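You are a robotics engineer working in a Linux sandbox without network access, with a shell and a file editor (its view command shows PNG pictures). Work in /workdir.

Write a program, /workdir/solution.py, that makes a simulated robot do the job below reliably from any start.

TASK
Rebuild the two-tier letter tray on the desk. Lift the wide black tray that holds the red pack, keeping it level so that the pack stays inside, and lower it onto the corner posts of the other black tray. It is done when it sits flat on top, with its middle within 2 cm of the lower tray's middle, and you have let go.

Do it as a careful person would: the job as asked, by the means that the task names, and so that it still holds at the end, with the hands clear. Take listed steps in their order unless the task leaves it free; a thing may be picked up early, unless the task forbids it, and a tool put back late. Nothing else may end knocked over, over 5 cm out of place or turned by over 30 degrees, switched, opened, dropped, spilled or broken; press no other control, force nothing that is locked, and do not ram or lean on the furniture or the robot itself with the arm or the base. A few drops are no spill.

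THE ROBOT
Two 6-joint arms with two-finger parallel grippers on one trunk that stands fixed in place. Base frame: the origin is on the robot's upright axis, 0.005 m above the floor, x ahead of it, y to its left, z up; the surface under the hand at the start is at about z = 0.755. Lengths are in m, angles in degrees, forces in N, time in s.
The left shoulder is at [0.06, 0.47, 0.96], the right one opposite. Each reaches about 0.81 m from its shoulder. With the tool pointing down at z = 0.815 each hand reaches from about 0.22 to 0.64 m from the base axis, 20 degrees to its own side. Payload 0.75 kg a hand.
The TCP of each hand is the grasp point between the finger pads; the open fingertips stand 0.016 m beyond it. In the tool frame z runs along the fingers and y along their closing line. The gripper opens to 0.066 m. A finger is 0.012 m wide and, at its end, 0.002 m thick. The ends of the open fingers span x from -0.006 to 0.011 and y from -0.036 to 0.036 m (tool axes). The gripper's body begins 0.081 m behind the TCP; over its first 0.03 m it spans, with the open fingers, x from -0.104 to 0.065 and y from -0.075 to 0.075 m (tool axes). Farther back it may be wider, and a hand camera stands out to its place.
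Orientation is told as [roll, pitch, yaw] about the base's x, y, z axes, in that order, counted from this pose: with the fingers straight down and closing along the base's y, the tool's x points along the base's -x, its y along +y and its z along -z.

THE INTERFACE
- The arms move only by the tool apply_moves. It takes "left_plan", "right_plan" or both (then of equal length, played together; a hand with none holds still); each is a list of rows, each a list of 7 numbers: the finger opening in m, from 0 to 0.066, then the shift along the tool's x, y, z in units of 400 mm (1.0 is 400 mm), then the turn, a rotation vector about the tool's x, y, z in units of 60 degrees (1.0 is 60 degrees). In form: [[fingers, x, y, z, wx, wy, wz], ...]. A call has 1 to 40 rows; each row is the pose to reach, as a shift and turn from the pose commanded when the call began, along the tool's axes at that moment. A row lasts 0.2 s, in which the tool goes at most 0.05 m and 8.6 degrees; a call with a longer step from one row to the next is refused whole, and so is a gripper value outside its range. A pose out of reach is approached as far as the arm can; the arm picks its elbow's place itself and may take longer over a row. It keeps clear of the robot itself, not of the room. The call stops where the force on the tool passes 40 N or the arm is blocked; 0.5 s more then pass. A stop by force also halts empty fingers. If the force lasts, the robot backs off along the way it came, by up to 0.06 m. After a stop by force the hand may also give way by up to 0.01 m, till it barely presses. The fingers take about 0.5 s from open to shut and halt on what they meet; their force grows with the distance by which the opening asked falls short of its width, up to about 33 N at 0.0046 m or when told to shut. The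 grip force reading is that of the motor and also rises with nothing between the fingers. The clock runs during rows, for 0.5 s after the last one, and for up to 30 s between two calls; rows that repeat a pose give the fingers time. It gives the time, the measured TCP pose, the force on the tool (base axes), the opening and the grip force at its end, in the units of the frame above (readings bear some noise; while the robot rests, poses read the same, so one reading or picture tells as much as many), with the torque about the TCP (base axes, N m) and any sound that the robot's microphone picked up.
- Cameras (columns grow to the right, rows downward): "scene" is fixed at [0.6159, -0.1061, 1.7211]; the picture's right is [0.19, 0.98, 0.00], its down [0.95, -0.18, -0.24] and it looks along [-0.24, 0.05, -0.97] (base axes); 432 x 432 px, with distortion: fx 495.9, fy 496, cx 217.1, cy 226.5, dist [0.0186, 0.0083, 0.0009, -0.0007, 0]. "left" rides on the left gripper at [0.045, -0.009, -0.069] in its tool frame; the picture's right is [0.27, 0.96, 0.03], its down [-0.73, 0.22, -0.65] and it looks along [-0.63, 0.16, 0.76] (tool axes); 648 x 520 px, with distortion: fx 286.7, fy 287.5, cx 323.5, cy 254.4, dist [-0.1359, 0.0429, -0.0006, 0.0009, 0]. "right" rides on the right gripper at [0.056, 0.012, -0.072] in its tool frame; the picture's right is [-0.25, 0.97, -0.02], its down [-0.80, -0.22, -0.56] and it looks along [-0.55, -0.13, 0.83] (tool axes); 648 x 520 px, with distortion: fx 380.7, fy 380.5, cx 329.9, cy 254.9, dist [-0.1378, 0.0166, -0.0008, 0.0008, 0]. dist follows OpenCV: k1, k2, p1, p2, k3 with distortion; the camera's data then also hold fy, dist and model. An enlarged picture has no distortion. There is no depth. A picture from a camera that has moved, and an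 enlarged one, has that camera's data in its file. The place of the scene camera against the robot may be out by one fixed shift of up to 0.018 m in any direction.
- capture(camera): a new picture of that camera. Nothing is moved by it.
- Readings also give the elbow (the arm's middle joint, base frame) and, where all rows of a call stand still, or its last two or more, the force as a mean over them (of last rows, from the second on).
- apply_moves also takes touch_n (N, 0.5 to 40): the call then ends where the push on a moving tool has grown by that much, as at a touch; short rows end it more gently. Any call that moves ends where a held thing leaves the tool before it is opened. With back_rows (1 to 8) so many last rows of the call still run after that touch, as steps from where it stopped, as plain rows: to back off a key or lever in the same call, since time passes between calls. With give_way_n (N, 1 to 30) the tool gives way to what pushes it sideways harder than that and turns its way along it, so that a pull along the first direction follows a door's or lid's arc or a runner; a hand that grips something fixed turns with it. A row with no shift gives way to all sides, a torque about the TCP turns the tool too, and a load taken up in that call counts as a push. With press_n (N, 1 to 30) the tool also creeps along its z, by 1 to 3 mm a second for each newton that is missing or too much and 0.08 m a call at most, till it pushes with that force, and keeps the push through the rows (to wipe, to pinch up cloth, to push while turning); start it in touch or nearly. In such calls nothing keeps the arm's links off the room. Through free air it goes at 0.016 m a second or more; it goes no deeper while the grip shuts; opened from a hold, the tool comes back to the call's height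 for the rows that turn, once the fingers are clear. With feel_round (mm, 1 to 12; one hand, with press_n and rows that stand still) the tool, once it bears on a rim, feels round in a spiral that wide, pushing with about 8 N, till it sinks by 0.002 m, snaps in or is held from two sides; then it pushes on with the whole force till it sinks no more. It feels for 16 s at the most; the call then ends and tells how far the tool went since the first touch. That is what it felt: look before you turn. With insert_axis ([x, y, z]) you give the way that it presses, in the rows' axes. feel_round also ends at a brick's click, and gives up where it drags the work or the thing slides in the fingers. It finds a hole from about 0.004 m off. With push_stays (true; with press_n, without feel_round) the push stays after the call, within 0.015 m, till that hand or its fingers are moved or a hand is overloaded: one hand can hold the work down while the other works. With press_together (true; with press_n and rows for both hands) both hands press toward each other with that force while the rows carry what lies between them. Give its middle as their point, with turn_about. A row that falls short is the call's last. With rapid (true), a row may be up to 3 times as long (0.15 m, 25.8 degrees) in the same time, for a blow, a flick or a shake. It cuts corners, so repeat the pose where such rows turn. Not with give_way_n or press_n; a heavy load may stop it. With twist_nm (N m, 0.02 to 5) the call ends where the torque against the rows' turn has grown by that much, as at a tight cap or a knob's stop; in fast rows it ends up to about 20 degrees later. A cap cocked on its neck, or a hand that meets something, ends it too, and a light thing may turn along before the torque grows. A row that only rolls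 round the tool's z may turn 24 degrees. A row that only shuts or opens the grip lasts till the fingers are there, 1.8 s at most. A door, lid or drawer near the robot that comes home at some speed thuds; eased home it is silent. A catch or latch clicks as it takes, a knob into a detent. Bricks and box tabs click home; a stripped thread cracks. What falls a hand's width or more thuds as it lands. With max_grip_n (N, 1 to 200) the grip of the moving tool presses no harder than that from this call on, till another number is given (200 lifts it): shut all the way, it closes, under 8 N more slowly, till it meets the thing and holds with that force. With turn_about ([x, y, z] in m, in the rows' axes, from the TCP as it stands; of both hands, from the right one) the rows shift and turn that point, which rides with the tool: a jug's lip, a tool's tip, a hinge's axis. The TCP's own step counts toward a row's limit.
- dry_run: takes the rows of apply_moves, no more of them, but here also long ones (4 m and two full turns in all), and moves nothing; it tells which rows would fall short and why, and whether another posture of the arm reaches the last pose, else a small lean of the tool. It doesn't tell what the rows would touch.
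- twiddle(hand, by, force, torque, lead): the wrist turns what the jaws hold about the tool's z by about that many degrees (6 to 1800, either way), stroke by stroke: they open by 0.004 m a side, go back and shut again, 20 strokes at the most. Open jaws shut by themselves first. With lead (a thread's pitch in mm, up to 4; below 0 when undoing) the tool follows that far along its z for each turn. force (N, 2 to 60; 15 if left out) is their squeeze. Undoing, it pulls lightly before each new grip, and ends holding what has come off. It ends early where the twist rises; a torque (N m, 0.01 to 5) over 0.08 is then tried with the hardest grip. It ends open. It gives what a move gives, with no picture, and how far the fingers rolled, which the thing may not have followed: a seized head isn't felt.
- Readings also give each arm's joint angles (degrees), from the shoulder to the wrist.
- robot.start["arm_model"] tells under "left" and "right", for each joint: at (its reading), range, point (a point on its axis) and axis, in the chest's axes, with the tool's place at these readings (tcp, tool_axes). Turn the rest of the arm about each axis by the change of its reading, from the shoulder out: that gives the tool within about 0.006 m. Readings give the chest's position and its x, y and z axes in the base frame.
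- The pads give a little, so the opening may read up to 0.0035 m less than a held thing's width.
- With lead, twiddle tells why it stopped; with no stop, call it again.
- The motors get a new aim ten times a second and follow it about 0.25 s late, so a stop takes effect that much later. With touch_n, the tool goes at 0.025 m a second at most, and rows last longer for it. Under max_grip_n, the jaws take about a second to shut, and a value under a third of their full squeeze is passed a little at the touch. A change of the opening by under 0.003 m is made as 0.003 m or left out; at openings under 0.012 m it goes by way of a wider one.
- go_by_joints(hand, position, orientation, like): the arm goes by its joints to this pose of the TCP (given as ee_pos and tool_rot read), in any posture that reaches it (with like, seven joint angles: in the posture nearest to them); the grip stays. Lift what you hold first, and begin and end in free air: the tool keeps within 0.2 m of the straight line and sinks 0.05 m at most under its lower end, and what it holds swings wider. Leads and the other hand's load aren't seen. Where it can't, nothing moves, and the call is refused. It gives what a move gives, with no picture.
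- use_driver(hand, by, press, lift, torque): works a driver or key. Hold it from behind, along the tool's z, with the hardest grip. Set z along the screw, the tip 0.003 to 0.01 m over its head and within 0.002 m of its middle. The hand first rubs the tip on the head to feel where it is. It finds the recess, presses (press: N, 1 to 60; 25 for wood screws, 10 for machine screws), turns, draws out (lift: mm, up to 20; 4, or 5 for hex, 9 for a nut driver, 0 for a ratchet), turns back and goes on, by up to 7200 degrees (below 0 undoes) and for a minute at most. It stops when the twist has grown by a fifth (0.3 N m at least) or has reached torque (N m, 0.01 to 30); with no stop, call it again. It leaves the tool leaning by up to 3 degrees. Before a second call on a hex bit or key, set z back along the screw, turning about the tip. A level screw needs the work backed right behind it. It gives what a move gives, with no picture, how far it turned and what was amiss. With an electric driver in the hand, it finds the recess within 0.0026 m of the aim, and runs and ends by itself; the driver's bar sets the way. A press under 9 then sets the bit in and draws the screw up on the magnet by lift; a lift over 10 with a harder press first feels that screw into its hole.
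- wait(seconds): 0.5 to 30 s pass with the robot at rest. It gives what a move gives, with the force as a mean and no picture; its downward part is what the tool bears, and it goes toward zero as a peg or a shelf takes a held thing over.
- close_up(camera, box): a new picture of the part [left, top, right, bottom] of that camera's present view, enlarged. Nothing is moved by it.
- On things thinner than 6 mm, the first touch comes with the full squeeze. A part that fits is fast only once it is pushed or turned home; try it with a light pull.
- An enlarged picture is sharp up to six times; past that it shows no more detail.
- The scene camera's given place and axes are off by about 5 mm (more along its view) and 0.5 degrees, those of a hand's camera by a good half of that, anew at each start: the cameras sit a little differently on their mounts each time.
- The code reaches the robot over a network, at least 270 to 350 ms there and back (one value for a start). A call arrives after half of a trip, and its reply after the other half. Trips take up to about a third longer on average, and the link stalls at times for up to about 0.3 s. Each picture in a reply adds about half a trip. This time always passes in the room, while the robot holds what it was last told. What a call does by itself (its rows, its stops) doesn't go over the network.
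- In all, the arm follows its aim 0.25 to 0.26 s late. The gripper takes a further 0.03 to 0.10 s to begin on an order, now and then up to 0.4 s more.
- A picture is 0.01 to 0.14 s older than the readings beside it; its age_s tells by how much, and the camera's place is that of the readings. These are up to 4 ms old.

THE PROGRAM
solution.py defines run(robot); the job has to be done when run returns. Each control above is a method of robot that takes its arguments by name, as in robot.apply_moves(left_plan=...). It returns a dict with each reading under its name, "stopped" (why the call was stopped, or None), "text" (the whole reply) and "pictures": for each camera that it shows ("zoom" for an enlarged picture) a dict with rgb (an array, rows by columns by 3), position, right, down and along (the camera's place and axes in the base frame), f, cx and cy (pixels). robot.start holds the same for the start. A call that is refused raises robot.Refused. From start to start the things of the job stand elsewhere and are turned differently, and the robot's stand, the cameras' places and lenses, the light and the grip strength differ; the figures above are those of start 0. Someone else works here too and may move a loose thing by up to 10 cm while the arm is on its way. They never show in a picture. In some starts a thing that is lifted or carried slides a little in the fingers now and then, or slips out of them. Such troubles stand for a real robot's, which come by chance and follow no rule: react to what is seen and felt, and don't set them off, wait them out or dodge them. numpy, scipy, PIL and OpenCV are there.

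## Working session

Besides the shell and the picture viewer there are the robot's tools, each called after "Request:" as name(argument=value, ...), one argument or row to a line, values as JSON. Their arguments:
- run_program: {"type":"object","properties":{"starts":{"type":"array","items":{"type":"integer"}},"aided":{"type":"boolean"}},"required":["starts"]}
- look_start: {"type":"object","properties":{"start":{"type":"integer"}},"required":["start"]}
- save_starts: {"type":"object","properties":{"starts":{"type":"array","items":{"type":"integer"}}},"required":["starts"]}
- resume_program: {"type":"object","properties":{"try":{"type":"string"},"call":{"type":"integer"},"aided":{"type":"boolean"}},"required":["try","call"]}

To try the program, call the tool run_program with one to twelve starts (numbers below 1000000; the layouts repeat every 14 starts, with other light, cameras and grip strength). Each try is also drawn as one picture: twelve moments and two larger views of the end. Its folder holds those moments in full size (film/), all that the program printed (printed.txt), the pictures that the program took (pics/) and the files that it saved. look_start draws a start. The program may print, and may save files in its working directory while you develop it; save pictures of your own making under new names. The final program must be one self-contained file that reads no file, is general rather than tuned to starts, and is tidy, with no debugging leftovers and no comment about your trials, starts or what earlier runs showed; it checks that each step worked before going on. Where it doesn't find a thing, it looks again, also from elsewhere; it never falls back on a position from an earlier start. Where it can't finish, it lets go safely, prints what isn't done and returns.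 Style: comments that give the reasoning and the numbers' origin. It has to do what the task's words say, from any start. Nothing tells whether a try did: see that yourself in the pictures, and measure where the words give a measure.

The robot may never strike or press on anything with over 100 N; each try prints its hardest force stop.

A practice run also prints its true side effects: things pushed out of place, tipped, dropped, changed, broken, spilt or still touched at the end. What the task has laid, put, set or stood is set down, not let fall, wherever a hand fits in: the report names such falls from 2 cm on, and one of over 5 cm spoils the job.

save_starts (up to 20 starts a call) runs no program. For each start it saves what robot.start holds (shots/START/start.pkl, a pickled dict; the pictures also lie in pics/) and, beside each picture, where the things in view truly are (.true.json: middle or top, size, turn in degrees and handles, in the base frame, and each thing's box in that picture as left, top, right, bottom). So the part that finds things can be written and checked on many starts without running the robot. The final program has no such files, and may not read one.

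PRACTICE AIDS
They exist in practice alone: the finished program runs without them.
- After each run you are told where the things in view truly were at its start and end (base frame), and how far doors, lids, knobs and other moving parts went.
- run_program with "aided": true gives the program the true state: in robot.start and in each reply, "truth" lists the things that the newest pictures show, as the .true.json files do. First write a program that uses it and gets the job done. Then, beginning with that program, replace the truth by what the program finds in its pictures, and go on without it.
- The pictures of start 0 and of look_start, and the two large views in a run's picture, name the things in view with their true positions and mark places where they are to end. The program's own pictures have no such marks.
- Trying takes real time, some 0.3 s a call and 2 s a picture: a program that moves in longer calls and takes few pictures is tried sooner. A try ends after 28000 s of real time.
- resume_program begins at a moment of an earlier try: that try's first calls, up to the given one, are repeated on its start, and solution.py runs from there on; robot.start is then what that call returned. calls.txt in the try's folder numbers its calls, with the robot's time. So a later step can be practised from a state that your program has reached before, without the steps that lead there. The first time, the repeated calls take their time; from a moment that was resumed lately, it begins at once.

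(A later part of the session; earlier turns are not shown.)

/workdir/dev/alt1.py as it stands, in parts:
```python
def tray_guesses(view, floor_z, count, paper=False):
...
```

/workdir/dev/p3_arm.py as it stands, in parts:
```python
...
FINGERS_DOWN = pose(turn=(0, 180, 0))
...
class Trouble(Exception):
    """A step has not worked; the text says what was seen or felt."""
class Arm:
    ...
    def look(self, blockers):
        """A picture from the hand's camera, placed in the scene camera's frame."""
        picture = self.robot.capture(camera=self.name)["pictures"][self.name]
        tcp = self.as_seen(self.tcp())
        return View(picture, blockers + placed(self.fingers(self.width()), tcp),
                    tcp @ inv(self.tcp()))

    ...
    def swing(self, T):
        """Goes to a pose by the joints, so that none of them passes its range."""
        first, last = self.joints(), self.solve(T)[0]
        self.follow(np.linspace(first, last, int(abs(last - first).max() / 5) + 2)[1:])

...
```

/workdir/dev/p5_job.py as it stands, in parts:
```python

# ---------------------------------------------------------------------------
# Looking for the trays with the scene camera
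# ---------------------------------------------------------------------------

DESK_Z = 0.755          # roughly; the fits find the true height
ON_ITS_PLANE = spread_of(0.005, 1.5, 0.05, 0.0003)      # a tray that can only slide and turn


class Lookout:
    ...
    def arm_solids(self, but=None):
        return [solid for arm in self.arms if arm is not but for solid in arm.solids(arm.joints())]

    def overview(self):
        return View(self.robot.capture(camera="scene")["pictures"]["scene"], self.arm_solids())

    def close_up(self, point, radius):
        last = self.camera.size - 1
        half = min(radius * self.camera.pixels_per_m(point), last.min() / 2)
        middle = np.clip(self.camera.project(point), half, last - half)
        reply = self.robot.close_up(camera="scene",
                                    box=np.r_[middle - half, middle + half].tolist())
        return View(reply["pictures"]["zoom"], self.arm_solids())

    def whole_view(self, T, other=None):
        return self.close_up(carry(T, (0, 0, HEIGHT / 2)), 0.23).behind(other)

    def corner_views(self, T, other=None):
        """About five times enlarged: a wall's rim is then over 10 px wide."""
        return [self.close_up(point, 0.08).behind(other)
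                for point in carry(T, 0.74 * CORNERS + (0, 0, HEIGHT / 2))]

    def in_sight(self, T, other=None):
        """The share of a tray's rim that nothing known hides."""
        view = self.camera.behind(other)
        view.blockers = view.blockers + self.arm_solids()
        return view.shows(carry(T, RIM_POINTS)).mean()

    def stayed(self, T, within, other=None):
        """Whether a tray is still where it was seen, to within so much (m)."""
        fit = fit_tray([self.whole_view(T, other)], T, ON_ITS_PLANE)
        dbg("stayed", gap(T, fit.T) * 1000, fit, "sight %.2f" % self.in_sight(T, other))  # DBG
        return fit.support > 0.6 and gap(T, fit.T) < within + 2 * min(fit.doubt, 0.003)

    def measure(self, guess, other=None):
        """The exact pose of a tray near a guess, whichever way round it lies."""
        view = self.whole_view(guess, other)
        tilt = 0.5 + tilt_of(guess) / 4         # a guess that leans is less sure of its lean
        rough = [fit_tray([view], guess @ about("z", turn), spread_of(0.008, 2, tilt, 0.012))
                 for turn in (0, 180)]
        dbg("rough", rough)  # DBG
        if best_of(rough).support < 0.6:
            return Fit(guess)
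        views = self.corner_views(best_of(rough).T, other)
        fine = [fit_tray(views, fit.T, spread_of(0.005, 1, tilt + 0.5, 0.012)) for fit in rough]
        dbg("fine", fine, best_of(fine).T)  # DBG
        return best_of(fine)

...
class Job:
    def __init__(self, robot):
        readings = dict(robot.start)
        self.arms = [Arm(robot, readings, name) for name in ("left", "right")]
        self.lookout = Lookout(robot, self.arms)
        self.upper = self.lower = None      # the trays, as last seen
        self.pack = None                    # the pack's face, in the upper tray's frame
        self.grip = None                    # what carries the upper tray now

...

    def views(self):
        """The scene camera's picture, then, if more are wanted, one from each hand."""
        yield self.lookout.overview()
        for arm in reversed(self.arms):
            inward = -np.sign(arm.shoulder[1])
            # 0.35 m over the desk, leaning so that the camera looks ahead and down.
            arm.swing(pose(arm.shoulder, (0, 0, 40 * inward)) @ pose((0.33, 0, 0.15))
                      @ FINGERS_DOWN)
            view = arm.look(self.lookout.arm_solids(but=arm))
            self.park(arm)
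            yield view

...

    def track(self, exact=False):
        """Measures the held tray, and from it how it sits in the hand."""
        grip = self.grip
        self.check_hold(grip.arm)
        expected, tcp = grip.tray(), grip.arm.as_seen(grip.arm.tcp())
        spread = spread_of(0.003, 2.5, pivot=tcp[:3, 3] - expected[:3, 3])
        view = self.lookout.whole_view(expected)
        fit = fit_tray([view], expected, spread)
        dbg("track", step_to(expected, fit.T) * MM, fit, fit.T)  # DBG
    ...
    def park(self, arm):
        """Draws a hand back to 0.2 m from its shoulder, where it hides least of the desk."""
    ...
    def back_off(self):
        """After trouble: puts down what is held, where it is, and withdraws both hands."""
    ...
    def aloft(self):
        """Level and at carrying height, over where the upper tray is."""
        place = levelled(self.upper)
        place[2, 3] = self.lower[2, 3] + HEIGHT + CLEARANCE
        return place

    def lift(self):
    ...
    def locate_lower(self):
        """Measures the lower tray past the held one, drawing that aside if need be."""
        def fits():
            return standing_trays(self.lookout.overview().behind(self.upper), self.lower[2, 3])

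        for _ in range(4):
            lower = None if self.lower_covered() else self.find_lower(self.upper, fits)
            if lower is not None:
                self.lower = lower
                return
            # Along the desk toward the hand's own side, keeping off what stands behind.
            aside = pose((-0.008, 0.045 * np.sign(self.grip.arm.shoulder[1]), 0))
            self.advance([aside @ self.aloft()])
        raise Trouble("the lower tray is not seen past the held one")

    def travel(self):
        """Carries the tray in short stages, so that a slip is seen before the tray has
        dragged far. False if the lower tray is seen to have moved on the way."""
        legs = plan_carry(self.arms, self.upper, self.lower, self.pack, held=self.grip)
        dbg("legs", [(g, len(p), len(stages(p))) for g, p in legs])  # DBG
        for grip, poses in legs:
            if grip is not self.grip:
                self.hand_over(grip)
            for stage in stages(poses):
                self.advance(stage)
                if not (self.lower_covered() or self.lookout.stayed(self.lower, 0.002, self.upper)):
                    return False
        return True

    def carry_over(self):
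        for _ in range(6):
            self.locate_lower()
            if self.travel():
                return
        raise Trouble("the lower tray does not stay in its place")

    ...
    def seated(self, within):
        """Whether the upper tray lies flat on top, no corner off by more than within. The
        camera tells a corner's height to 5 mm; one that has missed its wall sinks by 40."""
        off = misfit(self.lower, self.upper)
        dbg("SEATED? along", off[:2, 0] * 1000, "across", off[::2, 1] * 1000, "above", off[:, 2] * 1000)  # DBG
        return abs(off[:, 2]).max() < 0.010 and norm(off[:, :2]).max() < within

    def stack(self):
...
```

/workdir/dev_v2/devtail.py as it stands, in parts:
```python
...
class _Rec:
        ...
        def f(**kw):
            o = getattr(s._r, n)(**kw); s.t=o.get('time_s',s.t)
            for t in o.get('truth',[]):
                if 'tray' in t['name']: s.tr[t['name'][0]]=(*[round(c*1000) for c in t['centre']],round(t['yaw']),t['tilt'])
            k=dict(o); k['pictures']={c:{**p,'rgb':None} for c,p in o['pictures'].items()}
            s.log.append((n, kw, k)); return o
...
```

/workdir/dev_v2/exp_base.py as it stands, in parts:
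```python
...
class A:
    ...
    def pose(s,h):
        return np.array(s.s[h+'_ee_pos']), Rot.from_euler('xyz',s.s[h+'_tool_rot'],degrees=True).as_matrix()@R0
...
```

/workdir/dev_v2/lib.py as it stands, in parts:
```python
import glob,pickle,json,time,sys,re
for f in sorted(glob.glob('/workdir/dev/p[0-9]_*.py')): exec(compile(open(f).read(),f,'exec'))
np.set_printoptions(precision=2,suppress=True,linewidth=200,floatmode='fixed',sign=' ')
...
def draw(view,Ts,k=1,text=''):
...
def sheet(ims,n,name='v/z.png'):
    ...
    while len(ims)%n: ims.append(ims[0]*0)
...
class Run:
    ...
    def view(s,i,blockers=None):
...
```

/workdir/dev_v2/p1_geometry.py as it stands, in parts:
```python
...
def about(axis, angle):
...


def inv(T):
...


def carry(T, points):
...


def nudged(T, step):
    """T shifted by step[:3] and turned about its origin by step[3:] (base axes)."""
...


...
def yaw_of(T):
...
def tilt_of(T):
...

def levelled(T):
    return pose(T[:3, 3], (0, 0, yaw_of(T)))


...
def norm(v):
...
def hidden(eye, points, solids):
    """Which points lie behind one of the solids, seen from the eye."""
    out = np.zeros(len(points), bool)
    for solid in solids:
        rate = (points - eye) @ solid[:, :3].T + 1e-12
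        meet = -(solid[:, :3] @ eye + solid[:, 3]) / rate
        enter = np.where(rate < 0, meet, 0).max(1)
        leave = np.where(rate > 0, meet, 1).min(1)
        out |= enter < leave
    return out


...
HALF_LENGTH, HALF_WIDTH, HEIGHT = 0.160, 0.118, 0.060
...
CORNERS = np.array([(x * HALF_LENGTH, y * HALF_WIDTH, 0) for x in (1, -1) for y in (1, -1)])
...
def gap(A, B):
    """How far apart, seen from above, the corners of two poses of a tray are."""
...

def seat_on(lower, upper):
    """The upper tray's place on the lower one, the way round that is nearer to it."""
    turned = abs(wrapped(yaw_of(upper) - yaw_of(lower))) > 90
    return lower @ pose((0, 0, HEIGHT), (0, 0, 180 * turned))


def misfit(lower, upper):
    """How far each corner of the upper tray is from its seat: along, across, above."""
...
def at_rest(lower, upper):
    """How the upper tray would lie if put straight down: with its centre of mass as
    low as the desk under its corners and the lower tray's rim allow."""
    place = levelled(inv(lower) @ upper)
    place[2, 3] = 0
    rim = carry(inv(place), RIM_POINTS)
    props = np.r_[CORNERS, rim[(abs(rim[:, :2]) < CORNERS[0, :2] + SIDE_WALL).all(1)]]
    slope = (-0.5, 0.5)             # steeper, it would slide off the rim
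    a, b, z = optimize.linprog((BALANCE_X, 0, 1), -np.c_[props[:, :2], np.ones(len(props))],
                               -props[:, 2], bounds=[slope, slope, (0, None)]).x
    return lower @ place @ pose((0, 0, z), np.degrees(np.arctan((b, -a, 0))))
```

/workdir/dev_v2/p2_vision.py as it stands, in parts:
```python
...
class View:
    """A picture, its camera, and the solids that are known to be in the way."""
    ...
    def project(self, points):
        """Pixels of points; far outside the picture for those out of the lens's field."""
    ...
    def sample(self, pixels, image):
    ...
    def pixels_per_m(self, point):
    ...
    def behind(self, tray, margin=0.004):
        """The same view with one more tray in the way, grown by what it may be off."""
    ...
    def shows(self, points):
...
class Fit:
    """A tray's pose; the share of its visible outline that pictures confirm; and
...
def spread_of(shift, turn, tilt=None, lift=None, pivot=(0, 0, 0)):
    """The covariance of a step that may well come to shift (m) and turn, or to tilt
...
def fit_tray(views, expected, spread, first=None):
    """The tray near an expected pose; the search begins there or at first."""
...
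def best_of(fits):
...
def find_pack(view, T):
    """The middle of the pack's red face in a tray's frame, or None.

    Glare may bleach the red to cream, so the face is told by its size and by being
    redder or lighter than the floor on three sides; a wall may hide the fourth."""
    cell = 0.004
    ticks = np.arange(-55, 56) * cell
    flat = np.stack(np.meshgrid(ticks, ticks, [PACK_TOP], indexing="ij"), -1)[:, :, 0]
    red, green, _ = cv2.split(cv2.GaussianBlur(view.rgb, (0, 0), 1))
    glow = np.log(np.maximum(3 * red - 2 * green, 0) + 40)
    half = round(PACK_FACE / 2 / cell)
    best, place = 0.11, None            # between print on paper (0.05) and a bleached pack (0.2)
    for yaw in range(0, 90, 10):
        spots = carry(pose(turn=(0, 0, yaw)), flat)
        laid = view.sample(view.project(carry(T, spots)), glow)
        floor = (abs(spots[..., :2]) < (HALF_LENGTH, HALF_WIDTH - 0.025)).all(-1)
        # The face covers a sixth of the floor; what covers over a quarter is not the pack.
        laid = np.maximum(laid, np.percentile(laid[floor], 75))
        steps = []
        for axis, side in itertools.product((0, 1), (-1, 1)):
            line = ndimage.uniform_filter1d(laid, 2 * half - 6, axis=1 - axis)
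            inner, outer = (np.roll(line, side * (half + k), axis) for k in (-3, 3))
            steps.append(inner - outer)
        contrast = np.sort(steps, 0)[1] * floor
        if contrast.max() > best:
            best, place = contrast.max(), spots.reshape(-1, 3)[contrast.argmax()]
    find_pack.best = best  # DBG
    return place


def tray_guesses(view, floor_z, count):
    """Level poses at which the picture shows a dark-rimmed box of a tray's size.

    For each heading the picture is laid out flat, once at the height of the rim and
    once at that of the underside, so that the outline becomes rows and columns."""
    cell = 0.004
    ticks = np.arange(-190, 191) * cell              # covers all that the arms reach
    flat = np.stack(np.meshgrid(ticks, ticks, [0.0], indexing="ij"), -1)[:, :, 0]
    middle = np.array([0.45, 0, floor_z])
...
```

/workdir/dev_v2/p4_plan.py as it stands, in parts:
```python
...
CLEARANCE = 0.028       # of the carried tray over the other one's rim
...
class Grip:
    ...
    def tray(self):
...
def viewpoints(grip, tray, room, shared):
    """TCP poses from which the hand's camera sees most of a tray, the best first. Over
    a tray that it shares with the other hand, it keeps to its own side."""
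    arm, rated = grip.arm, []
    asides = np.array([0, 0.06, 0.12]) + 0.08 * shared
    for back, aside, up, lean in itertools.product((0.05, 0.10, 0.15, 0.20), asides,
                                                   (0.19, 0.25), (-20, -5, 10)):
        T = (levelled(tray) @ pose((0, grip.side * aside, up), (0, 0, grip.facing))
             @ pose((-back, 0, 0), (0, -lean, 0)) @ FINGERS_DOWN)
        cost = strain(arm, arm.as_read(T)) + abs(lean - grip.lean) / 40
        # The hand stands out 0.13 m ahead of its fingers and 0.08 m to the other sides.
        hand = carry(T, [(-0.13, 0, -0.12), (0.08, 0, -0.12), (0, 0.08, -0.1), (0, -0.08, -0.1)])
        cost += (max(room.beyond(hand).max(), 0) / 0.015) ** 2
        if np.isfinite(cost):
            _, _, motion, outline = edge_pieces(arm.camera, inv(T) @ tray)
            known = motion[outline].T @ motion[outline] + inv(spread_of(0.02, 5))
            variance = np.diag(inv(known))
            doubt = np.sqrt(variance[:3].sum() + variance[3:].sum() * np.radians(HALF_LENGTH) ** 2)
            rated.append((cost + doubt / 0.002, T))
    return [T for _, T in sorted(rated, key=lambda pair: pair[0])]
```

```bash
cd /workdir && python3 - <<'E'
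exec(open('/workdir/dev/lib.py').read())
r=Run('013_start103'); print([(r.view(i).size.tolist(),np.round(r.log[i][1].get('box',0))) for i in (3,4,5)])
E
cat > dev/t17.py <<'E'
exec(open('/workdir/dev/lib.py').read())
if len(sys.argv)>1: exec(open(sys.argv[1]).read())
if len(sys.argv)>2: exec(sys.argv[2])
from multiprocessing import Pool
cv2.setNumThreads(0)
ref=pickle.load(open('dev/ref.pkl','rb'))
def one(s):
    st=pickle.load(open(f'shots/{s}/start.pkl','rb'))
    class R: start=st
    job=Job(R); v=View(st['pictures']['scene'],job.lookout.arm_solids()); U,L=ref[s][:2]
    def px(T,X): return min(norm(v.project(carry(T@about('z',a),CORNERS))-v.project(carry(X,CORNERS))).max() for a in(0,180))/v.pixels_per_m(X[:3,3])
    out=[]
    for X,gs in((U,[g for g in tray_guesses(v,.76,10) if norm(g[:3,3]-L[:3,3])>.15]),(L,[g for g in tray_guesses(v.behind(U),U[2,3],10,True) if norm(g[:3,3]-U[:3,3])>.2])):
        d=[px(g,X) for g in gs]
        k=[i for i,x in enumerate(d) if x<.014]
        out.append((k[0] if k else 99,round(1000*min(d+[9])),round(job.lookout.in_sight(X),2)))
    return s,out
res=Pool().map(one,sorted(ref))
for i,n in enumerate('UL'): print(n,' '.join('%d:%d/%d/%.2f'%(s,*o[i]) for s,o in res if o[i][0]), np.percentile([o[i][1] for s,o in res],[50,90]))
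E
export OMP_NUM_THREADS=1 OPENBLAS_NUM_THREADS=1; time python3 dev/t17.py dev/alt1.py
```

```text
[([432, 432], np.int64(0)), ([432, 432], array([ 180.00,  175.00,  430.00,  425.00])), ([432, 432], array([ 302.00,  188.00,  386.00,  272.00]))]
U 4:99/15/0.90 15:1/9/1.00 18:1/6/0.89 27:1/8/0.66 32:1/8/0.53 201:1/4/0.64 215:1/9/0.57 [ 7.00  9.00]
L 32:1/6/0.45 [ 4.00  6.00]
real	1m52.684s
user	3m37.852s
sys	0m3.181s
```

```bash
cd /workdir && cat > dev/t18.py <<'E'
exec(open('/workdir/dev/lib.py').read().replace("open(f).read()","open(f).read().replace('best, place = 0.11,','best, place = 0.0,')"))
ref=pickle.load(open('dev/ref.pkl','rb')); a=[];b=[]
for s in sorted(ref):
    st=pickle.load(open(f'shots/{s}/start.pkl','rb'))
    class R: start=st
    job=Job(R); v=View(st['pictures']['scene'],job.lookout.arm_solids()); U,L=ref[s][:2]
    sh=pose((.006,-.006,0))
    vis=v.shows(carry(U,[(-.03+x,.01+y,.02) for x in(-.05,0,.05) for y in (-.05,0,.05)])).mean()
    find_pack(v,sh@U); a.append((round(float(find_pack.best),2),s,round(float(vis),1))); find_pack(v,sh@L); b.append((round(float(find_pack.best),2),s))
print(sorted(a)[:12]); print(sorted(b)[-8:])
E
python3 dev/t18.py
cat > dev/t19.py <<'E'
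exec(open('/workdir/dev/lib.py').read())
ims=[]
for s in (100,101,105,106,108,111):
    r=Run('013_start%d'%s); idx=[i for i,(n,kw,o) in enumerate(r.log) if n=='capture' and kw['camera']=='scene']
    a,b=r.view(idx[0]),r.view(idx[-1])
    ims.append(draw(b,[],1,str(s)))
sheet(ims,3)
E
python3 dev/t19.py
```

```text
[(0.19, 28, 1.0), (0.26, 6, 0.8), (0.29, 23, 0.8), (0.3, 11, 1.0), (0.37, 20, 1.0), (0.39, 211, 1.0), (0.43, 12, 0.8), (0.43, 86, 1.0), (0.44, 103, 0.1), (0.44, 224, 1.0), (0.46, 202, 0.9), (0.51, 30, 0.4)]
[(0.04, 227), (0.05, 21), (0.05, 219), (0.05, 223), (0.05, 224), (0.06, 47), (0.07, 12), (0.09, 222)]
```

View /workdir/v/z.png

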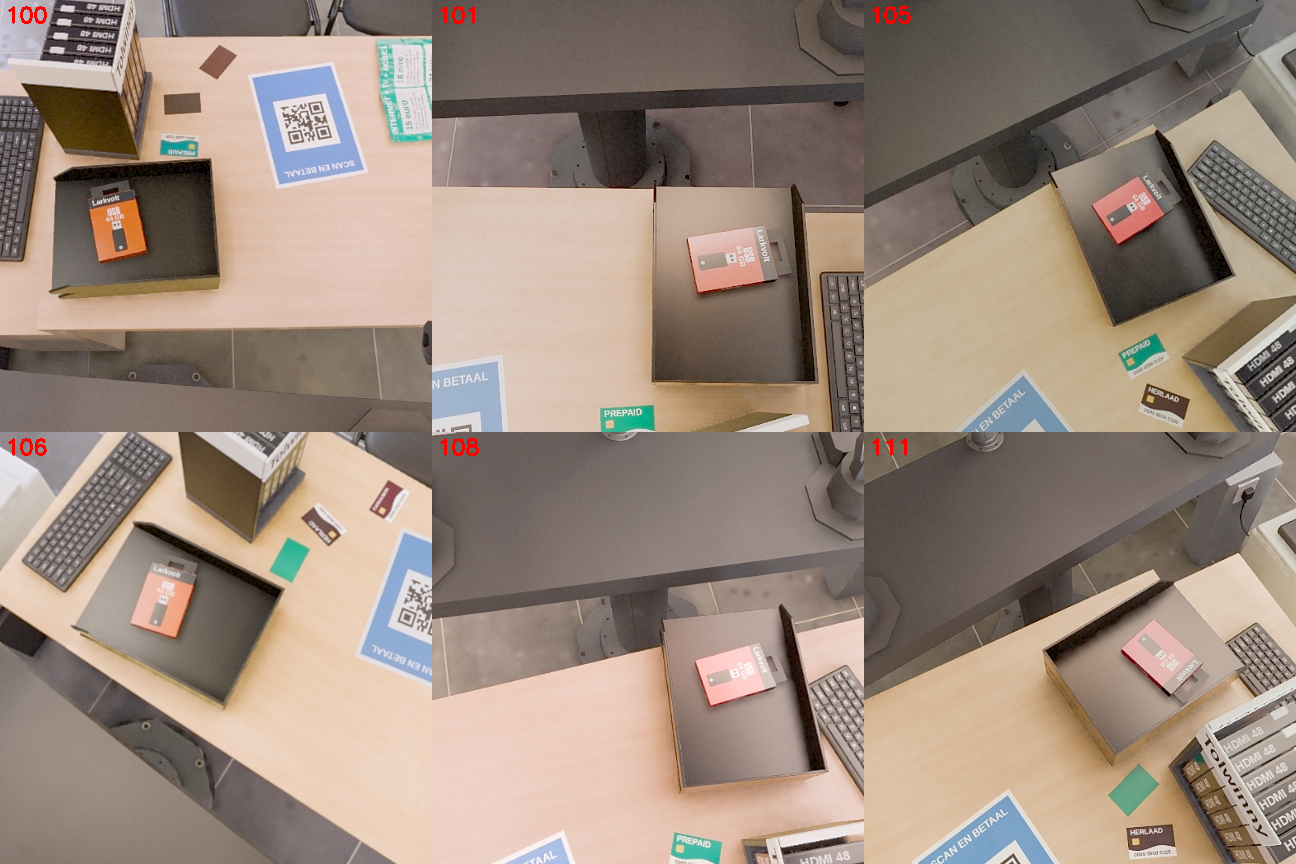

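```bash
cd /workdir && python3 - <<'E'
p='dev/p2_vision.py'; s=open(p).read()
s=s.replace("best, place = 0.11, None            # between print on paper (0.05) and a bleached pack (0.2)","best, place = 0.13, None            # between print on paper (0.09) and a bleached pack (0.19)")
i=s.index('def tray_guesses')
s=s[:i]+'''def tray_guesses(view, floor_z, paper=False):
    """Up to ten level poses at which the picture shows a dark-rimmed box of a tray's
    size, the likeliest first. With paper, a light A4 sheet inside it counts as well.

    For each heading the picture is laid out flat, once at the height of the rim and
    once at that of the underside, so that the outline becomes rows and columns."""
    cell = 0.004
    ticks = np.arange(-190, 191) * cell              # covers all that the arms reach
    flat = np.stack(np.meshgrid(ticks, ticks, [0.0], indexing="ij"), -1)[:, :, 0]
    middle = np.array([0.45, 0, floor_z])
    grey = cv2.GaussianBlur(np.sqrt(view.rgb.mean(2) + 6), (0, 0), 0.8)
    maps = [view.sample(view.project(flat + middle + (0, 0, z)), grey) for z in (0, HEIGHT)]
    maps.append(np.float32(view.shows(flat + middle + (0, 0, HEIGHT / 2))))
    halves = [round(HALF_LENGTH / cell), round(HALF_WIDTH / cell)]

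    def line(rise, shown, axis, side, inset=0):
        """For a tray on each cell: how much of one side, inset by so many cells, lies
        on a rise. What is hidden counts as much as clutter does."""
        edge = np.where(shown > 0.99, np.tanh(np.maximum(rise, 0) / 0.5), 0.15)
        mean = ndimage.uniform_filter1d(edge, 2 * halves[1 - axis], axis=1 - axis)
        return np.roll(np.sqrt(mean + 0.01), side * (inset - halves[axis]), axis)

    guesses = []
    for yaw in range(0, 180, 3):
        frame = pose(middle, (0, 0, yaw))
        eye = carry(inv(frame), view.eye)
        warp = cv2.getRotationMatrix2D((190, 190), -yaw, 1)
        *turned, shown = (cv2.warpAffine(m, warp, m.shape) for m in maps)
        walls, ends = {}, {}
        for axis, side in itertools.product((0, 1), (-1, 1)):
            low, high = (side * np.gradient(m, axis=axis) for m in turned)
            # Seen from outside, a wall's outline is its foot; from inside, its rim.
            outside = np.expand_dims(side * (eye[axis] - ticks) > 0, 1 - axis)
            walls[axis, side] = line(np.where(outside, low, high), shown, axis, side)
            ends[axis, side] = 0.6 * line(low, shown, axis, side)
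            if paper:
                # The sheet ends 12 mm inside the outline, unless a rim cuts it off.
                sheet = line(-low, shown, axis, side, 3)
                walls[axis, side] += np.maximum(sheet, line(-high * outside, shown, axis, side, 1))
                ends[axis, side] += sheet
        for back in (1, -1):
            score = (walls[1, 1] + walls[1, -1] + walls[0, back] + ends[0, -back]) / (1 + paper)
            # Peaks with over half of the full score.
            tops = np.argwhere((score == cv2.dilate(score, np.ones((9, 9)))) & (score > 1.8))
            guesses += [(score[i, j], frame @ pose(flat[i, j], (0, 0, 90 - 90 * back)))
                        for i, j in tops]
    chosen = []
    for _, T in sorted(guesses, key=lambda guess: -guess[0]):
        if all(outline_gap(T, other) > 0.03 for other in chosen):
            chosen.append(T)
            if len(chosen) == 10:
                break
    return chosen
'''
open(p,'w').write(s)

p='dev/p1_geometry.py'; s=open(p).read()
s=s.replace('''    out = np.zeros(len(points), bool)
''','''    out = np.zeros(points.shape[:-1], bool)
''').replace("meet, 0).max(1)","meet, 0).max(-1)").replace("meet, 1).min(1)","meet, 1).min(-1)")
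s=s.replace('''def levelled(T):
    return pose(T[:3, 3], (0, 0, yaw_of(T)))
''','''def levelled(T, z):
    return pose((*T[:2, 3], z), (0, 0, yaw_of(T)))


def scattered(T, shift, turn, count):
    """T, and poses that are slid and turned from it by about so much."""
    steps = np.random.default_rng(0).normal(size=(count, 6)) * (shift, shift, 0, 0, 0, turn)
    return [T] + [nudged(T, step) for step in steps]
''')
s=s.replace('''    place = levelled(inv(lower) @ upper)
    place[2, 3] = 0
''','''    place = levelled(inv(lower) @ upper, 0)
''')
s=s.replace('''def seat_on(''','''def outline_gap(A, B):
    """The same, whichever way round the tray lies."""
    return min(gap(A, B), gap(A, B @ about("z", 180)))


def seat_on(''')
open(p,'w').write(s)

p='dev/p4_plan.py'; s=open(p).read()
s=s.replace('''T = (levelled(tray) @ pose((0, grip.side * aside, up), (0, 0, grip.facing))''','''T = (levelled(tray, tray[2, 3] + up) @ pose((0, grip.side * aside, 0), (0, 0, grip.facing))''')
open(p,'w').write(s)

p='dev/p5_job.py'; s=open(p).read()
s=s.replace("DESK_Z = 0.755          # roughly; the fits find the true height","DESK_Z = 0.76           # give or take 2 cm; the upper tray's fit tells the true height")
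a=s.index('    def measure(self'); b=s.index('# ---------------------------------------------------------------------------\n# The job')
s=s[:a]+'''    def sticks_out(self, T, other, before):
        """Whether a tray that the other one covers has been moved out from under it:
        then the desk round its place has changed since an earlier view."""
        ring = carry(T, [np.linspace(a, b, 25) for margin in (0.015, 0.03, 0.045) for a, b in
                         (CORNERS + margin * np.sign(CORNERS))[[(0, 1), (1, 3), (3, 2), (2, 0)], :]])
        views = before, self.overview().behind(other, 0.01).behind(T, 0.01)
        then, now = (np.log(view.sample(view.project(ring), view.rgb).mean(-1) + 20)
                     for view in views)
        changed = (abs(now - then) > 0.4) & views[0].shows(ring) & views[1].shows(ring)
        dbg("ring", changed.sum(1))  # DBG
        return changed.mean(1).max() > 0.5

    def likeliest(self, places, spread, other=None):
        """Rough fits of a tray from places that lie close together, the best first."""
        view = self.close_up(places[0][:3, 3], 0.33).behind(other)
        fits = [fit_tray([view], T, spread) for T in places]
        poses = []
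        for fit in sorted(fits, key=lambda fit: -fit.evidence):
            if fit.evidence > 0 and all(outline_gap(fit.T, T) > 0.01 for T in poses):
                poses.append(fit.T)
        return poses

    def measure(self, guess, other=None, desk_z=None):
        """The exact pose of a tray near a guess, whichever way round it lies. A tray
        that is known to stand on the desk is held to the desk's height, or the model
        might sink till its rim fits the smaller sheet inside."""
        def fit(views, T, shift, turn):
            if desk_z is not None:
                return fit_tray(views, levelled(T, desk_z), spread_of(shift, turn, 0.4, 0.003), T)
            # A guess that leans is less sure of its lean.
            return fit_tray(views, T, spread_of(shift, turn, 0.8 + tilt_of(guess) / 4, 0.013))

        view = self.whole_view(guess, other)
        rough = [fit([view], guess @ about("z", turn), 0.01, 2) for turn in (0, 180)]
        dbg("rough", rough, best_of(rough).T)  # DBG
        if best_of(rough).support < 0.6:
            return Fit(guess)
        views = self.corner_views(best_of(rough).T, other)
        fine = [fit(views, start.T, 0.005, 1) for start in rough]
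        dbg("fine", fine, best_of(fine).T)  # DBG
        return best_of(fine)

    def confirm(self, guesses, other=None, desk_z=None):
        """Measures at one guess after another till a fit is beyond doubt: one that is
        back to front or on the wrong edges scores up to 1.35. The best pose, or None."""
        found = []
        for guess in guesses:
            fit = self.measure(guess, other, desk_z)
            if fit.support > 0.75 and fit.score > 1.15 and fit.doubt < 0.003:
                found.append(fit)
                if fit.score > 1.4:
                    break
        return best_of(found).T if found else None


'''+s[b:]
a=s.index('    def views(self):'); b=s.index('    def track(self')
s=s[:a]+'''    def hand_views(self):
        """A picture from each hand in turn, from 0.35 m over its half of the desk."""
        for arm in self.arms if self.grip is None else ():
            inward = -np.sign(arm.shoulder[1])
            arm.swing(pose(arm.shoulder, (0, 0, 40 * inward)) @ pose((0.33, 0, 0.15))
                      @ FINGERS_DOWN)
            view = arm.look(self.lookout.arm_solids(but=arm))
            self.park(arm)
            yield view

    def search(self, desk_z, wanted, other=None):
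        """Guesses at a tray on the desk, from an ever wider search: what the scene camera
        hints at, then places round those, then places round what the hands see."""
        def hints(view):
            guesses = tray_guesses(view.behind(other), desk_z, paper=other is not None)
            return [T for T in guesses if self.lookout.in_sight(T, other) > 0.35 and wanted(view, T)]

        first = hints(self.lookout.overview())
        yield from first[:3]
        later = (T for view in self.hand_views() for T in hints(view)[:1])
        for T in itertools.chain(first[:2], later):
            spread = spread_of(0.012, 3, 0.5, 0.015 if other is None else 0.003)
            yield from self.lookout.likeliest(scattered(T, 0.025, 5, 30), spread, other)[:2]

    def fallen(self):
        """Guesses at the upper tray where it was let go or lost, maybe on the lower one."""
        view, places = self.lookout.overview(), scattered(self.upper, 0.02, 6, 24)
        for height in (0, HEIGHT / 2, HEIGHT):
            places += [T @ about("z", turn) for T in tray_guesses(view, self.lower[2, 3] + height)
                       for turn in (0, 180)]
        places = [at_rest(self.lower, T) for T in places if gap(T, self.upper) < 0.25]
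        poses = self.lookout.likeliest(places, spread_of(0.012, 4, 4, 0.008))
        return [T for T in poses[:8] if holds_pack(view, T)][:3]

    def find_upper(self):
        if self.lower is None:
            guesses = self.search(DESK_Z, holds_pack)
        else:
            guesses = itertools.chain(self.fallen(), self.search(self.lower[2, 3], holds_pack))
        upper = self.lookout.confirm(guesses)
        if upper is None:
            raise Trouble("the tray with the red pack is not to be seen")
        self.upper, self.pack = upper, find_pack(self.lookout.whole_view(upper), upper)

    def find_lower(self):
        """Measures the lower tray at its last place, or else searches for it."""
        def wanted(_, T):
            if self.lower is None:
                return norm(T[:2, 3] - self.upper[:2, 3]) > 1.8 * HALF_WIDTH
            return norm(T[:2, 3] - self.lower[:2, 3]) < 0.15       # nobody moves it farther

        lower = None
        if self.lower is not None:
            fit = fit_tray(self.lookout.corner_views(self.lower, self.upper), self.lower,
                           ON_ITS_PLANE)
            dbg("lower", gap(fit.T, self.lower) * 1000, fit, "sight %.2f" % self.lookout.in_sight(self.lower, self.upper))  # DBG
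            if fit.support > 0.75 and fit.score > 1.15 and fit.doubt < 0.001:
                lower = fit.T
        if lower is None:
            desk_z = (self.upper if self.lower is None else self.lower)[2, 3]
            lower = self.lookout.confirm(self.search(desk_z, wanted, self.upper), self.upper, desk_z)
            # The camera's skew tilts the desk by up to 7 mm from one tray to the other.
            if lower is None or abs(lower[2, 3] - desk_z) > 0.012:
                raise Trouble("the lower tray is not to be seen")
        self.lower, self.desk_view = lower, self.lookout.overview().behind(self.upper, 0.01)

    def lower_covered(self):
        return self.lookout.in_sight(self.lower, self.upper) < 0.25

    def lower_stayed(self):
        if self.lower_covered():
            return not self.lookout.sticks_out(self.lower, self.upper, self.desk_view)
        return self.lookout.stayed(self.lower, 0.002, self.upper)

    def survey(self):
        """Finds both trays, with the hands out of the way. A lower tray that the upper
        one rests on is measured later, when that has been lifted."""
        self.find_upper()
        if self.lower is None or misfit(self.lower, self.upper)[:, 2].max() < -HEIGHT / 2:
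            self.find_lower()

'''+s[b:]
s=s.replace('''        self.grip = None                    # what carries''','''        self.desk_view = None               # the desk when the lower tray was last measured
        self.grip = None                    # what carries''')
s=s.replace('''        place = levelled(self.upper)
        place[2, 3] = self.lower[2, 3] + HEIGHT + CLEARANCE
        return place
''','''        return levelled(self.upper, self.lower[2, 3] + HEIGHT + CLEARANCE)
''')
a=s.index('        def fits():'); b=s.index('            # Along the desk toward')
s=s[:a]+'''        for _ in range(6):
            if not self.lower_covered():
                with contextlib.suppress(Trouble):
                    return self.find_lower()
'''+s[b:]
s=s.replace("if not (self.lower_covered() or self.lookout.stayed(self.lower, 0.002, self.upper)):","if not self.lower_stayed():")
s=s.replace("return abs(off[:, 2]).max() < 0.010 and norm(off[:, :2]).max() < within","return (abs(off[:, 2]).max() < 0.010 and norm(off[:, :2]).max() < within\n                and not self.lookout.sticks_out(self.lower, self.upper, self.desk_view))")
open(p,'w').write(s)

p='dev/p2_vision.py'; s=open(p).read()
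s=s.replace('''def tray_guesses(''','''def holds_pack(view, T):
    return find_pack(view, T) is not None


def tray_guesses(''')
open(p,'w').write(s)
E
./build.sh; cat > dev/t19.py <<'E'
exec(open('/workdir/dev/lib.py').read())
def dbg(*a): print(*a,end=' ')
for s in (100,101,102,104,105,106,107,108,109,110,111):
    r=Run('013_start%d'%s); idx=[i for i,(n,kw,o) in enumerate(r.log) if n=='capture' and kw['camera']=='scene']
    best=lambda a,b:max((f for f in r.fits if a<=f[0]<=b and len(f[1])==4),key=lambda f:f[6])[4]
    U0,L,U1=best(8,8),best(14,14),best(idx[-1],999)
    class R: start=r.log[0][2]
    job=Job(R); job.lookout.overview=lambda: r.view(idx[-1])
    print(s,end=' ')
    job.lookout.sticks_out(L,U1,r.view(idx[0]).behind(U0,.01))
    # as if the stack had been expected 4 cm away
    print()
E
python3 dev/t19.py
```

```text
1423 solution.py
100 ring [ 0  0  0  0  0  0  0  0  0  0  0  0] 
101 ring [ 0  8  0  0  0  0  0  0  5  0  0  0] 
102 ring [ 0  6  0  0  0  5  0  0  0  2  0  0] 
104 ring [ 0  0  0  0  0  0  0  0  0  0  0  0] 
105 ring [ 0  0  0  0  0  4  0  0  0  3  0  0] 
106 ring [ 7  0  0  0  8  0  0  0  0  0  0  0] 
107 ring [ 0  0  0  0  0  0  0  0  0  0  0  0] 
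108 ring [ 0  0  0  0  0  0  0  0  0  0  0  0] 
109 ring [ 0  0  0  0  0  0  0  0  0  0  0  0] 
110 ring [ 0  0  0  0  0  0  0  0  3  0  0  0] 
111 ring [ 0  0  0  0  0  0  0  0  0  0  0  0] 
```

```bash
cd /workdir && cat > dev/t20.py <<'E'
exec(open('/workdir/dev/lib.py').read())
ims=[];im2=[]
for s in (101,102,106):
    r=Run('013_start%d'%s); idx=[i for i,(n,kw,o) in enumerate(r.log) if n=='capture' and kw['camera']=='scene']
    a,b=r.view(idx[0]),r.view(idx[-1])
    d=np.log(b.rgb.mean(2)+20)-np.log(a.rgb.mean(2)+20)
    ims.append(draw(a,[],1,str(s))); im2.append(cv2.applyColorMap(np.clip(128+d*160,0,255).astype(np.uint8),cv2.COLORMAP_JET))
sheet(ims+im2,3)
E
python3 dev/t20.py
```

```text
(no output)
```

View /workdir/v/z.png

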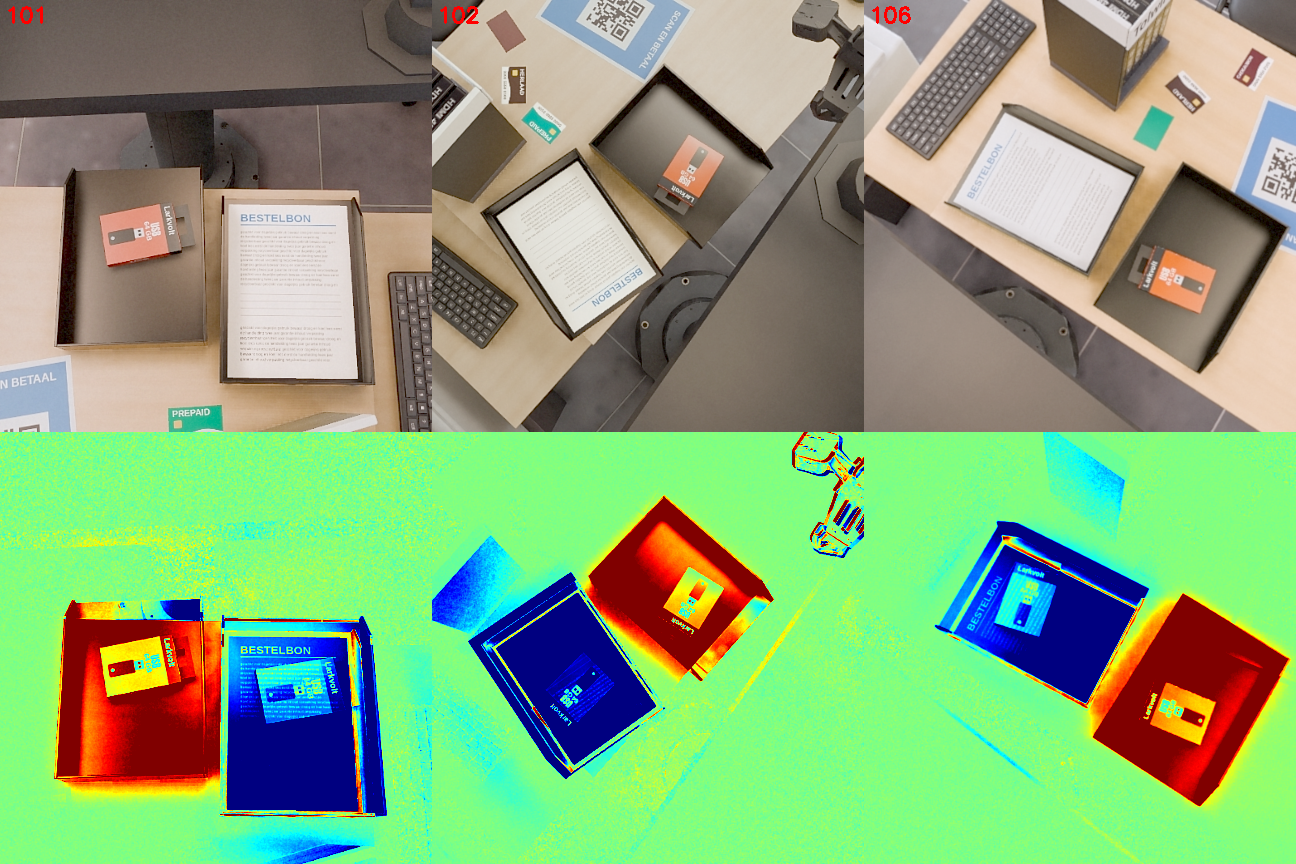

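```bash
cd /workdir && python3 - <<'E'
p='dev/p5_job.py'; s=open(p).read()
a=s.index('    def sticks_out(self'); b=s.index('    def likeliest(')
s=s[:a]+s[b:]
s=s.replace('''        self.desk_view = None               # the desk when the lower tray was last measured
''','')
s=s.replace("self.lower, self.desk_view = lower, self.lookout.overview().behind(self.upper, 0.01)","self.lower = lower")
a=s.index('    def lower_stayed(self'); b=s.index('    def survey(')
s=s[:a]+'''    def lower_sticks_out(self):
        """Whether the lower tray shows beside the upper one, which ought to cover it."""
        places = [T for T in scattered(self.lower, 0.05, 6, 80)
                  if self.lookout.in_sight(T, self.upper) > 0.2]
        poses = self.lookout.likeliest([self.lower] + places, ON_THE_DESK, self.upper)
        found = self.lookout.confirm(poses[:2], self.upper, self.lower[2, 3])
        dbg("sticks out?", found)  # DBG
        return found is not None and outline_gap(found, self.lower) > 0.015

'''+s[b:]
s=s.replace("if not self.lower_stayed():","if not (self.lower_covered() or self.lookout.stayed(self.lower, 0.002, self.upper)):")
s=s.replace("return (abs(off[:, 2]).max() < 0.010 and norm(off[:, :2]).max() < within\n                and not self.lookout.sticks_out(self.lower, self.upper, self.desk_view))","return abs(off[:, 2]).max() < 0.010 and norm(off[:, :2]).max() < within")
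s=s.replace('''        for _ in range(6):
            self.locate_lower()
            if self.travel():
                return
''','''        for attempt in range(6):
            self.locate_lower()
            # A strip of some other black thing may pass for a tray, so that is heeded once.
            if self.travel() and (attempt or not self.lower_sticks_out()):
                return
''')
s=s.replace('''ON_ITS_PLANE = spread_of(0.005, 1.5, 0.05, 0.0003)      # a tray that can only slide and turn
''','''ON_ITS_PLANE = spread_of(0.005, 1.5, 0.05, 0.0003)      # a tray that can only slide and turn
ON_THE_DESK = spread_of(0.012, 3, 0.4, 0.003)           # a rough guess at a known height
''')
s=s.replace("spread = spread_of(0.012, 3, 0.5, 0.015 if other is None else 0.003)","spread = spread_of(0.012, 3, 0.5) if self.upper is None else ON_THE_DESK")
open(p,'w').write(s)
E
./build.sh; cat > dev/exp_survey.py <<'E'


def _do(self):
    self.back_off(); self.survey(); U,L=self.upper,self.lower
    # force the later tiers of the search, to see whether they find the trays too
    self.upper=self.lower=None
    for T in list(self.search(DESK_Z,holds_pack)): dbg('U guess',T,outline_gap(T,U)*1000)
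    self.upper=U
    for T in list(self.search(U[2,3],lambda _,T: norm(T[:2,3]-U[:2,3])>.21,U)): dbg('L guess',T,outline_gap(T,L)*1000)
    return 'survey only'
Job.do=_do
E
cat dev/p[0-9]_*.py dev/exp_survey.py dev/devtail.py > solution.py
```

```text
1415 solution.py
```

Request:
run_program(
  starts=[103,205,208,203,201,211,234],
  aided=true,
)

```text
start 103: the program ran to its end; ended at 70 s after 37 calls; force stops 0; side effects: none; picture: runs/016_start103/film.png
truly, at the start (base frame, m): upper letter tray middle [0.475, -0.246, 0.797], turned 1.0 degrees; lower letter tray middle [0.454, 0.09, 0.797], turned -179.0 degrees; memory stick pack middle [0.441, -0.227, 0.78], turned 11.0 degrees; order form middle [0.454, 0.09, 0.771], its own corners [[0.304, 0.193, 0.77], [0.307, -0.017, 0.771], [0.604, -0.012, 0.771], [0.601, 0.198, 0.77]], 100% lying open; HDMI cable box middle [0.737, 0.068, 0.898], turned 91.0 degrees
truly, at the end (base frame, m): upper letter tray middle [0.475, -0.246, 0.797], turned 1.0 degrees; lower letter tray middle [0.454, 0.09, 0.797], turned -179.0 degrees; computer mouse middle [0.433, -0.748, 0.787], turned -69.0 degrees
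Not done: survey only.

start 205: the program ran to its end; ended at 67 s after 37 calls; force stops 0; side effects: none; picture: runs/016_start205/film.png
truly, at the start (base frame, m): upper letter tray middle [0.505, -0.25, 0.781], turned 2.0 degrees; lower letter tray middle [0.467, 0.058, 0.78], turned 91.0 degrees; order form middle [0.467, 0.058, 0.754], its own corners [[0.57, 0.208, 0.754], [0.36, 0.205, 0.754], [0.365, -0.092, 0.754], [0.575, -0.088, 0.754]], 100% lying open; memory stick pack middle [0.471, -0.23, 0.763], turned 12.0 degrees; HDMI cable box middle [0.758, 0.097, 0.886], turned 80.0 degrees; HDMI cable box middle [0.785, 0.092, 0.886], turned 80.0 degrees
truly, at the end (base frame, m): upper letter tray middle [0.505, -0.25, 0.781], turned 2.0 degrees; lower letter tray middle [0.467, 0.058, 0.78], turned 91.0 degrees; memory stick pack middle [0.471, -0.23, 0.763], turned 12.0 degrees
Not done: survey only.

start 208: the program ran to its end; ended at 64 s after 37 calls; force stops 0; side effects: none; picture: runs/016_start208/film.png
truly, at the start (base frame, m): upper letter tray middle [0.444, -0.212, 0.784], turned -4.0 degrees; lower letter tray middle [0.491, 0.113, 0.784], turned -4.0 degrees; memory stick pack middle [0.411, -0.19, 0.767], turned 6.0 degrees; payment leaflet middle [0.727, -0.389, 0.755], its own corners [[0.886, -0.478, 0.754], [0.864, -0.269, 0.754], [0.568, -0.3, 0.754], [0.591, -0.509, 0.755]], 100% lying open; order form middle [0.491, 0.113, 0.758], its own corners [[0.632, -0.002, 0.757], [0.647, 0.207, 0.758], [0.351, 0.229, 0.758], [0.335, 0.019, 0.757]], 100% lying open; prepaid card middle [0.682, -0.096, 0.755], turned 94.0 degrees; top-up card middle [0.779, -0.122, 0.755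], turned 21.0 degrees
truly, at the end (base frame, m): upper letter tray middle [0.444, -0.212, 0.784], turned -4.0 degrees; lower letter tray middle [0.491, 0.113, 0.784], turned -4.0 degrees; memory stick pack middle [0.411, -0.19, 0.767], turned 6.0 degrees
Not done: survey only.

start 203: the program ran to its end; ended at 66 s after 36 calls; force stops 0; side effects: none; picture: runs/016_start203/film.png
truly, at the start (base frame, m): upper letter tray middle [0.484, -0.175, 0.788], turned 4.0 degrees; lower letter tray middle [0.466, 0.132, 0.788], turned -5.0 degrees; order form middle [0.466, 0.132, 0.762], its own corners [[0.604, 0.013, 0.761], [0.623, 0.223, 0.762], [0.328, 0.25, 0.762], [0.309, 0.041, 0.761]], 100% lying open; memory stick pack middle [0.449, -0.157, 0.771], turned 14.0 degrees; HDMI cable box middle [0.745, 0.189, 0.886], turned 99.0 degrees; prepaid card middle [0.694, 0.032, 0.759], turned 90.0 degrees; HDMI cable box middle [0.772, 0.193, 0.886], turned 99.0 degrees; cable display middle [0.807, 0.196, 0.904], turned 99.0 degrees; HDMI cable box middle [0.799, 0.197, 0.886], turned 99.0 degrees
truly, at the end (base frame, m): upper letter tray middle [0.484, -0.175, 0.788], turned 4.0 degrees; lower letter tray middle [0.466, 0.132, 0.788], turned -5.0 degrees; computer mouse middle [0.458, -0.648, 0.777], turned -96.0 degrees
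Not done: survey only.

start 201: the program crashed; ended at 72 s after 72 calls; force stops 0; side effects: none; picture: runs/016_start201/film.png
truly, at the start (base frame, m): upper letter tray middle [0.475, -0.246, 0.797], turned 1.0 degrees; lower letter tray middle [0.454, 0.09, 0.797], turned -179.0 degrees; memory stick pack middle [0.441, -0.227, 0.78], turned 11.0 degrees; order form middle [0.454, 0.09, 0.771], its own corners [[0.304, 0.193, 0.77], [0.307, -0.017, 0.771], [0.604, -0.012, 0.771], [0.601, 0.198, 0.77]], 100% lying open; HDMI cable box middle [0.737, 0.068, 0.898], turned 91.0 degrees
truly, at the end (base frame, m): upper letter tray middle [0.475, -0.246, 0.797], turned 1.0 degrees; lower letter tray middle [0.454, 0.09, 0.797], turned -179.0 degrees; memory stick pack middle [0.441, -0.227, 0.78], turned 11.0 degrees; computer mouse middle [0.433, -0.748, 0.787], turned -69.0 degrees
Traceback (most recent call last):
  File "solution.py", line 1422, in run
    try: _run(_R)
         ~~~~^^^^
  File "solution.py", line 1371, in run
    undone = Job(robot).do()
  File "solution.py", line 1376, in _do
    self.back_off(); self.survey(); U,L=self.upper,self.lower
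                     ~~~~~~~~~~~^^
  File "solution.py", line 1092, in survey
    self.find_lower()
    ~~~~~~~~~~~~~~~^^
  File "solution.py", line 1072, in find_lower
    raise Trouble("the lower tray is not to be seen")
<run_path>.Trouble: the lower tray is not to be seen

start 211: the program ran to its end; ended at 62 s after 36 calls; force stops 0; side effects: none; picture: runs/016_start211/film.png
truly, at the start (base frame, m): upper letter tray middle [0.57, -0.324, 0.786], turned 2.0 degrees; lower letter tray middle [0.478, -0.032, 0.786], turned -177.0 degrees; order form middle [0.478, -0.032, 0.759], its own corners [[0.324, 0.065, 0.759], [0.335, -0.145, 0.759], [0.632, -0.13, 0.759], [0.621, 0.08, 0.759]], 100% lying open; memory stick pack middle [0.535, -0.306, 0.768], turned 12.0 degrees
truly, at the end (base frame, m): upper letter tray middle [0.57, -0.324, 0.786], turned 2.0 degrees; lower letter tray middle [0.478, -0.032, 0.786], turned -177.0 degrees; memory stick pack middle [0.535, -0.306, 0.768], turned 12.0 degrees
Not done: survey only.

start 234: the program ran to its end; ended at 69 s after 37 calls; force stops 0; side effects: none; picture: runs/016_start234/film.png
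truly, at the start (base frame, m): upper letter tray middle [0.462, -0.177, 0.796], turned 6.0 degrees; lower letter tray middle [0.435, 0.13, 0.796], turned -2.0 degrees; memory stick pack middle [0.426, -0.161, 0.778], turned 16.0 degrees; order form middle [0.435, 0.13, 0.769], its own corners [[0.58, 0.02, 0.769], [0.587, 0.229, 0.769], [0.29, 0.239, 0.77], [0.283, 0.03, 0.769]], 100% lying open; HDMI cable box middle [0.713, 0.187, 0.901], turned 92.0 degrees; HDMI cable box middle [0.743, 0.188, 0.901], turned 92.0 degrees; prepaid card middle [0.693, 0.02, 0.766], turned 71.0 degrees
truly, at the end (base frame, m): upper letter tray middle [0.462, -0.177, 0.796], turned 6.0 degrees; lower letter tray middle [0.435, 0.13, 0.796], turned -2.0 degrees; memory stick pack middle [0.426, -0.161, 0.778], turned 16.0 degrees
Not done: survey only.
```

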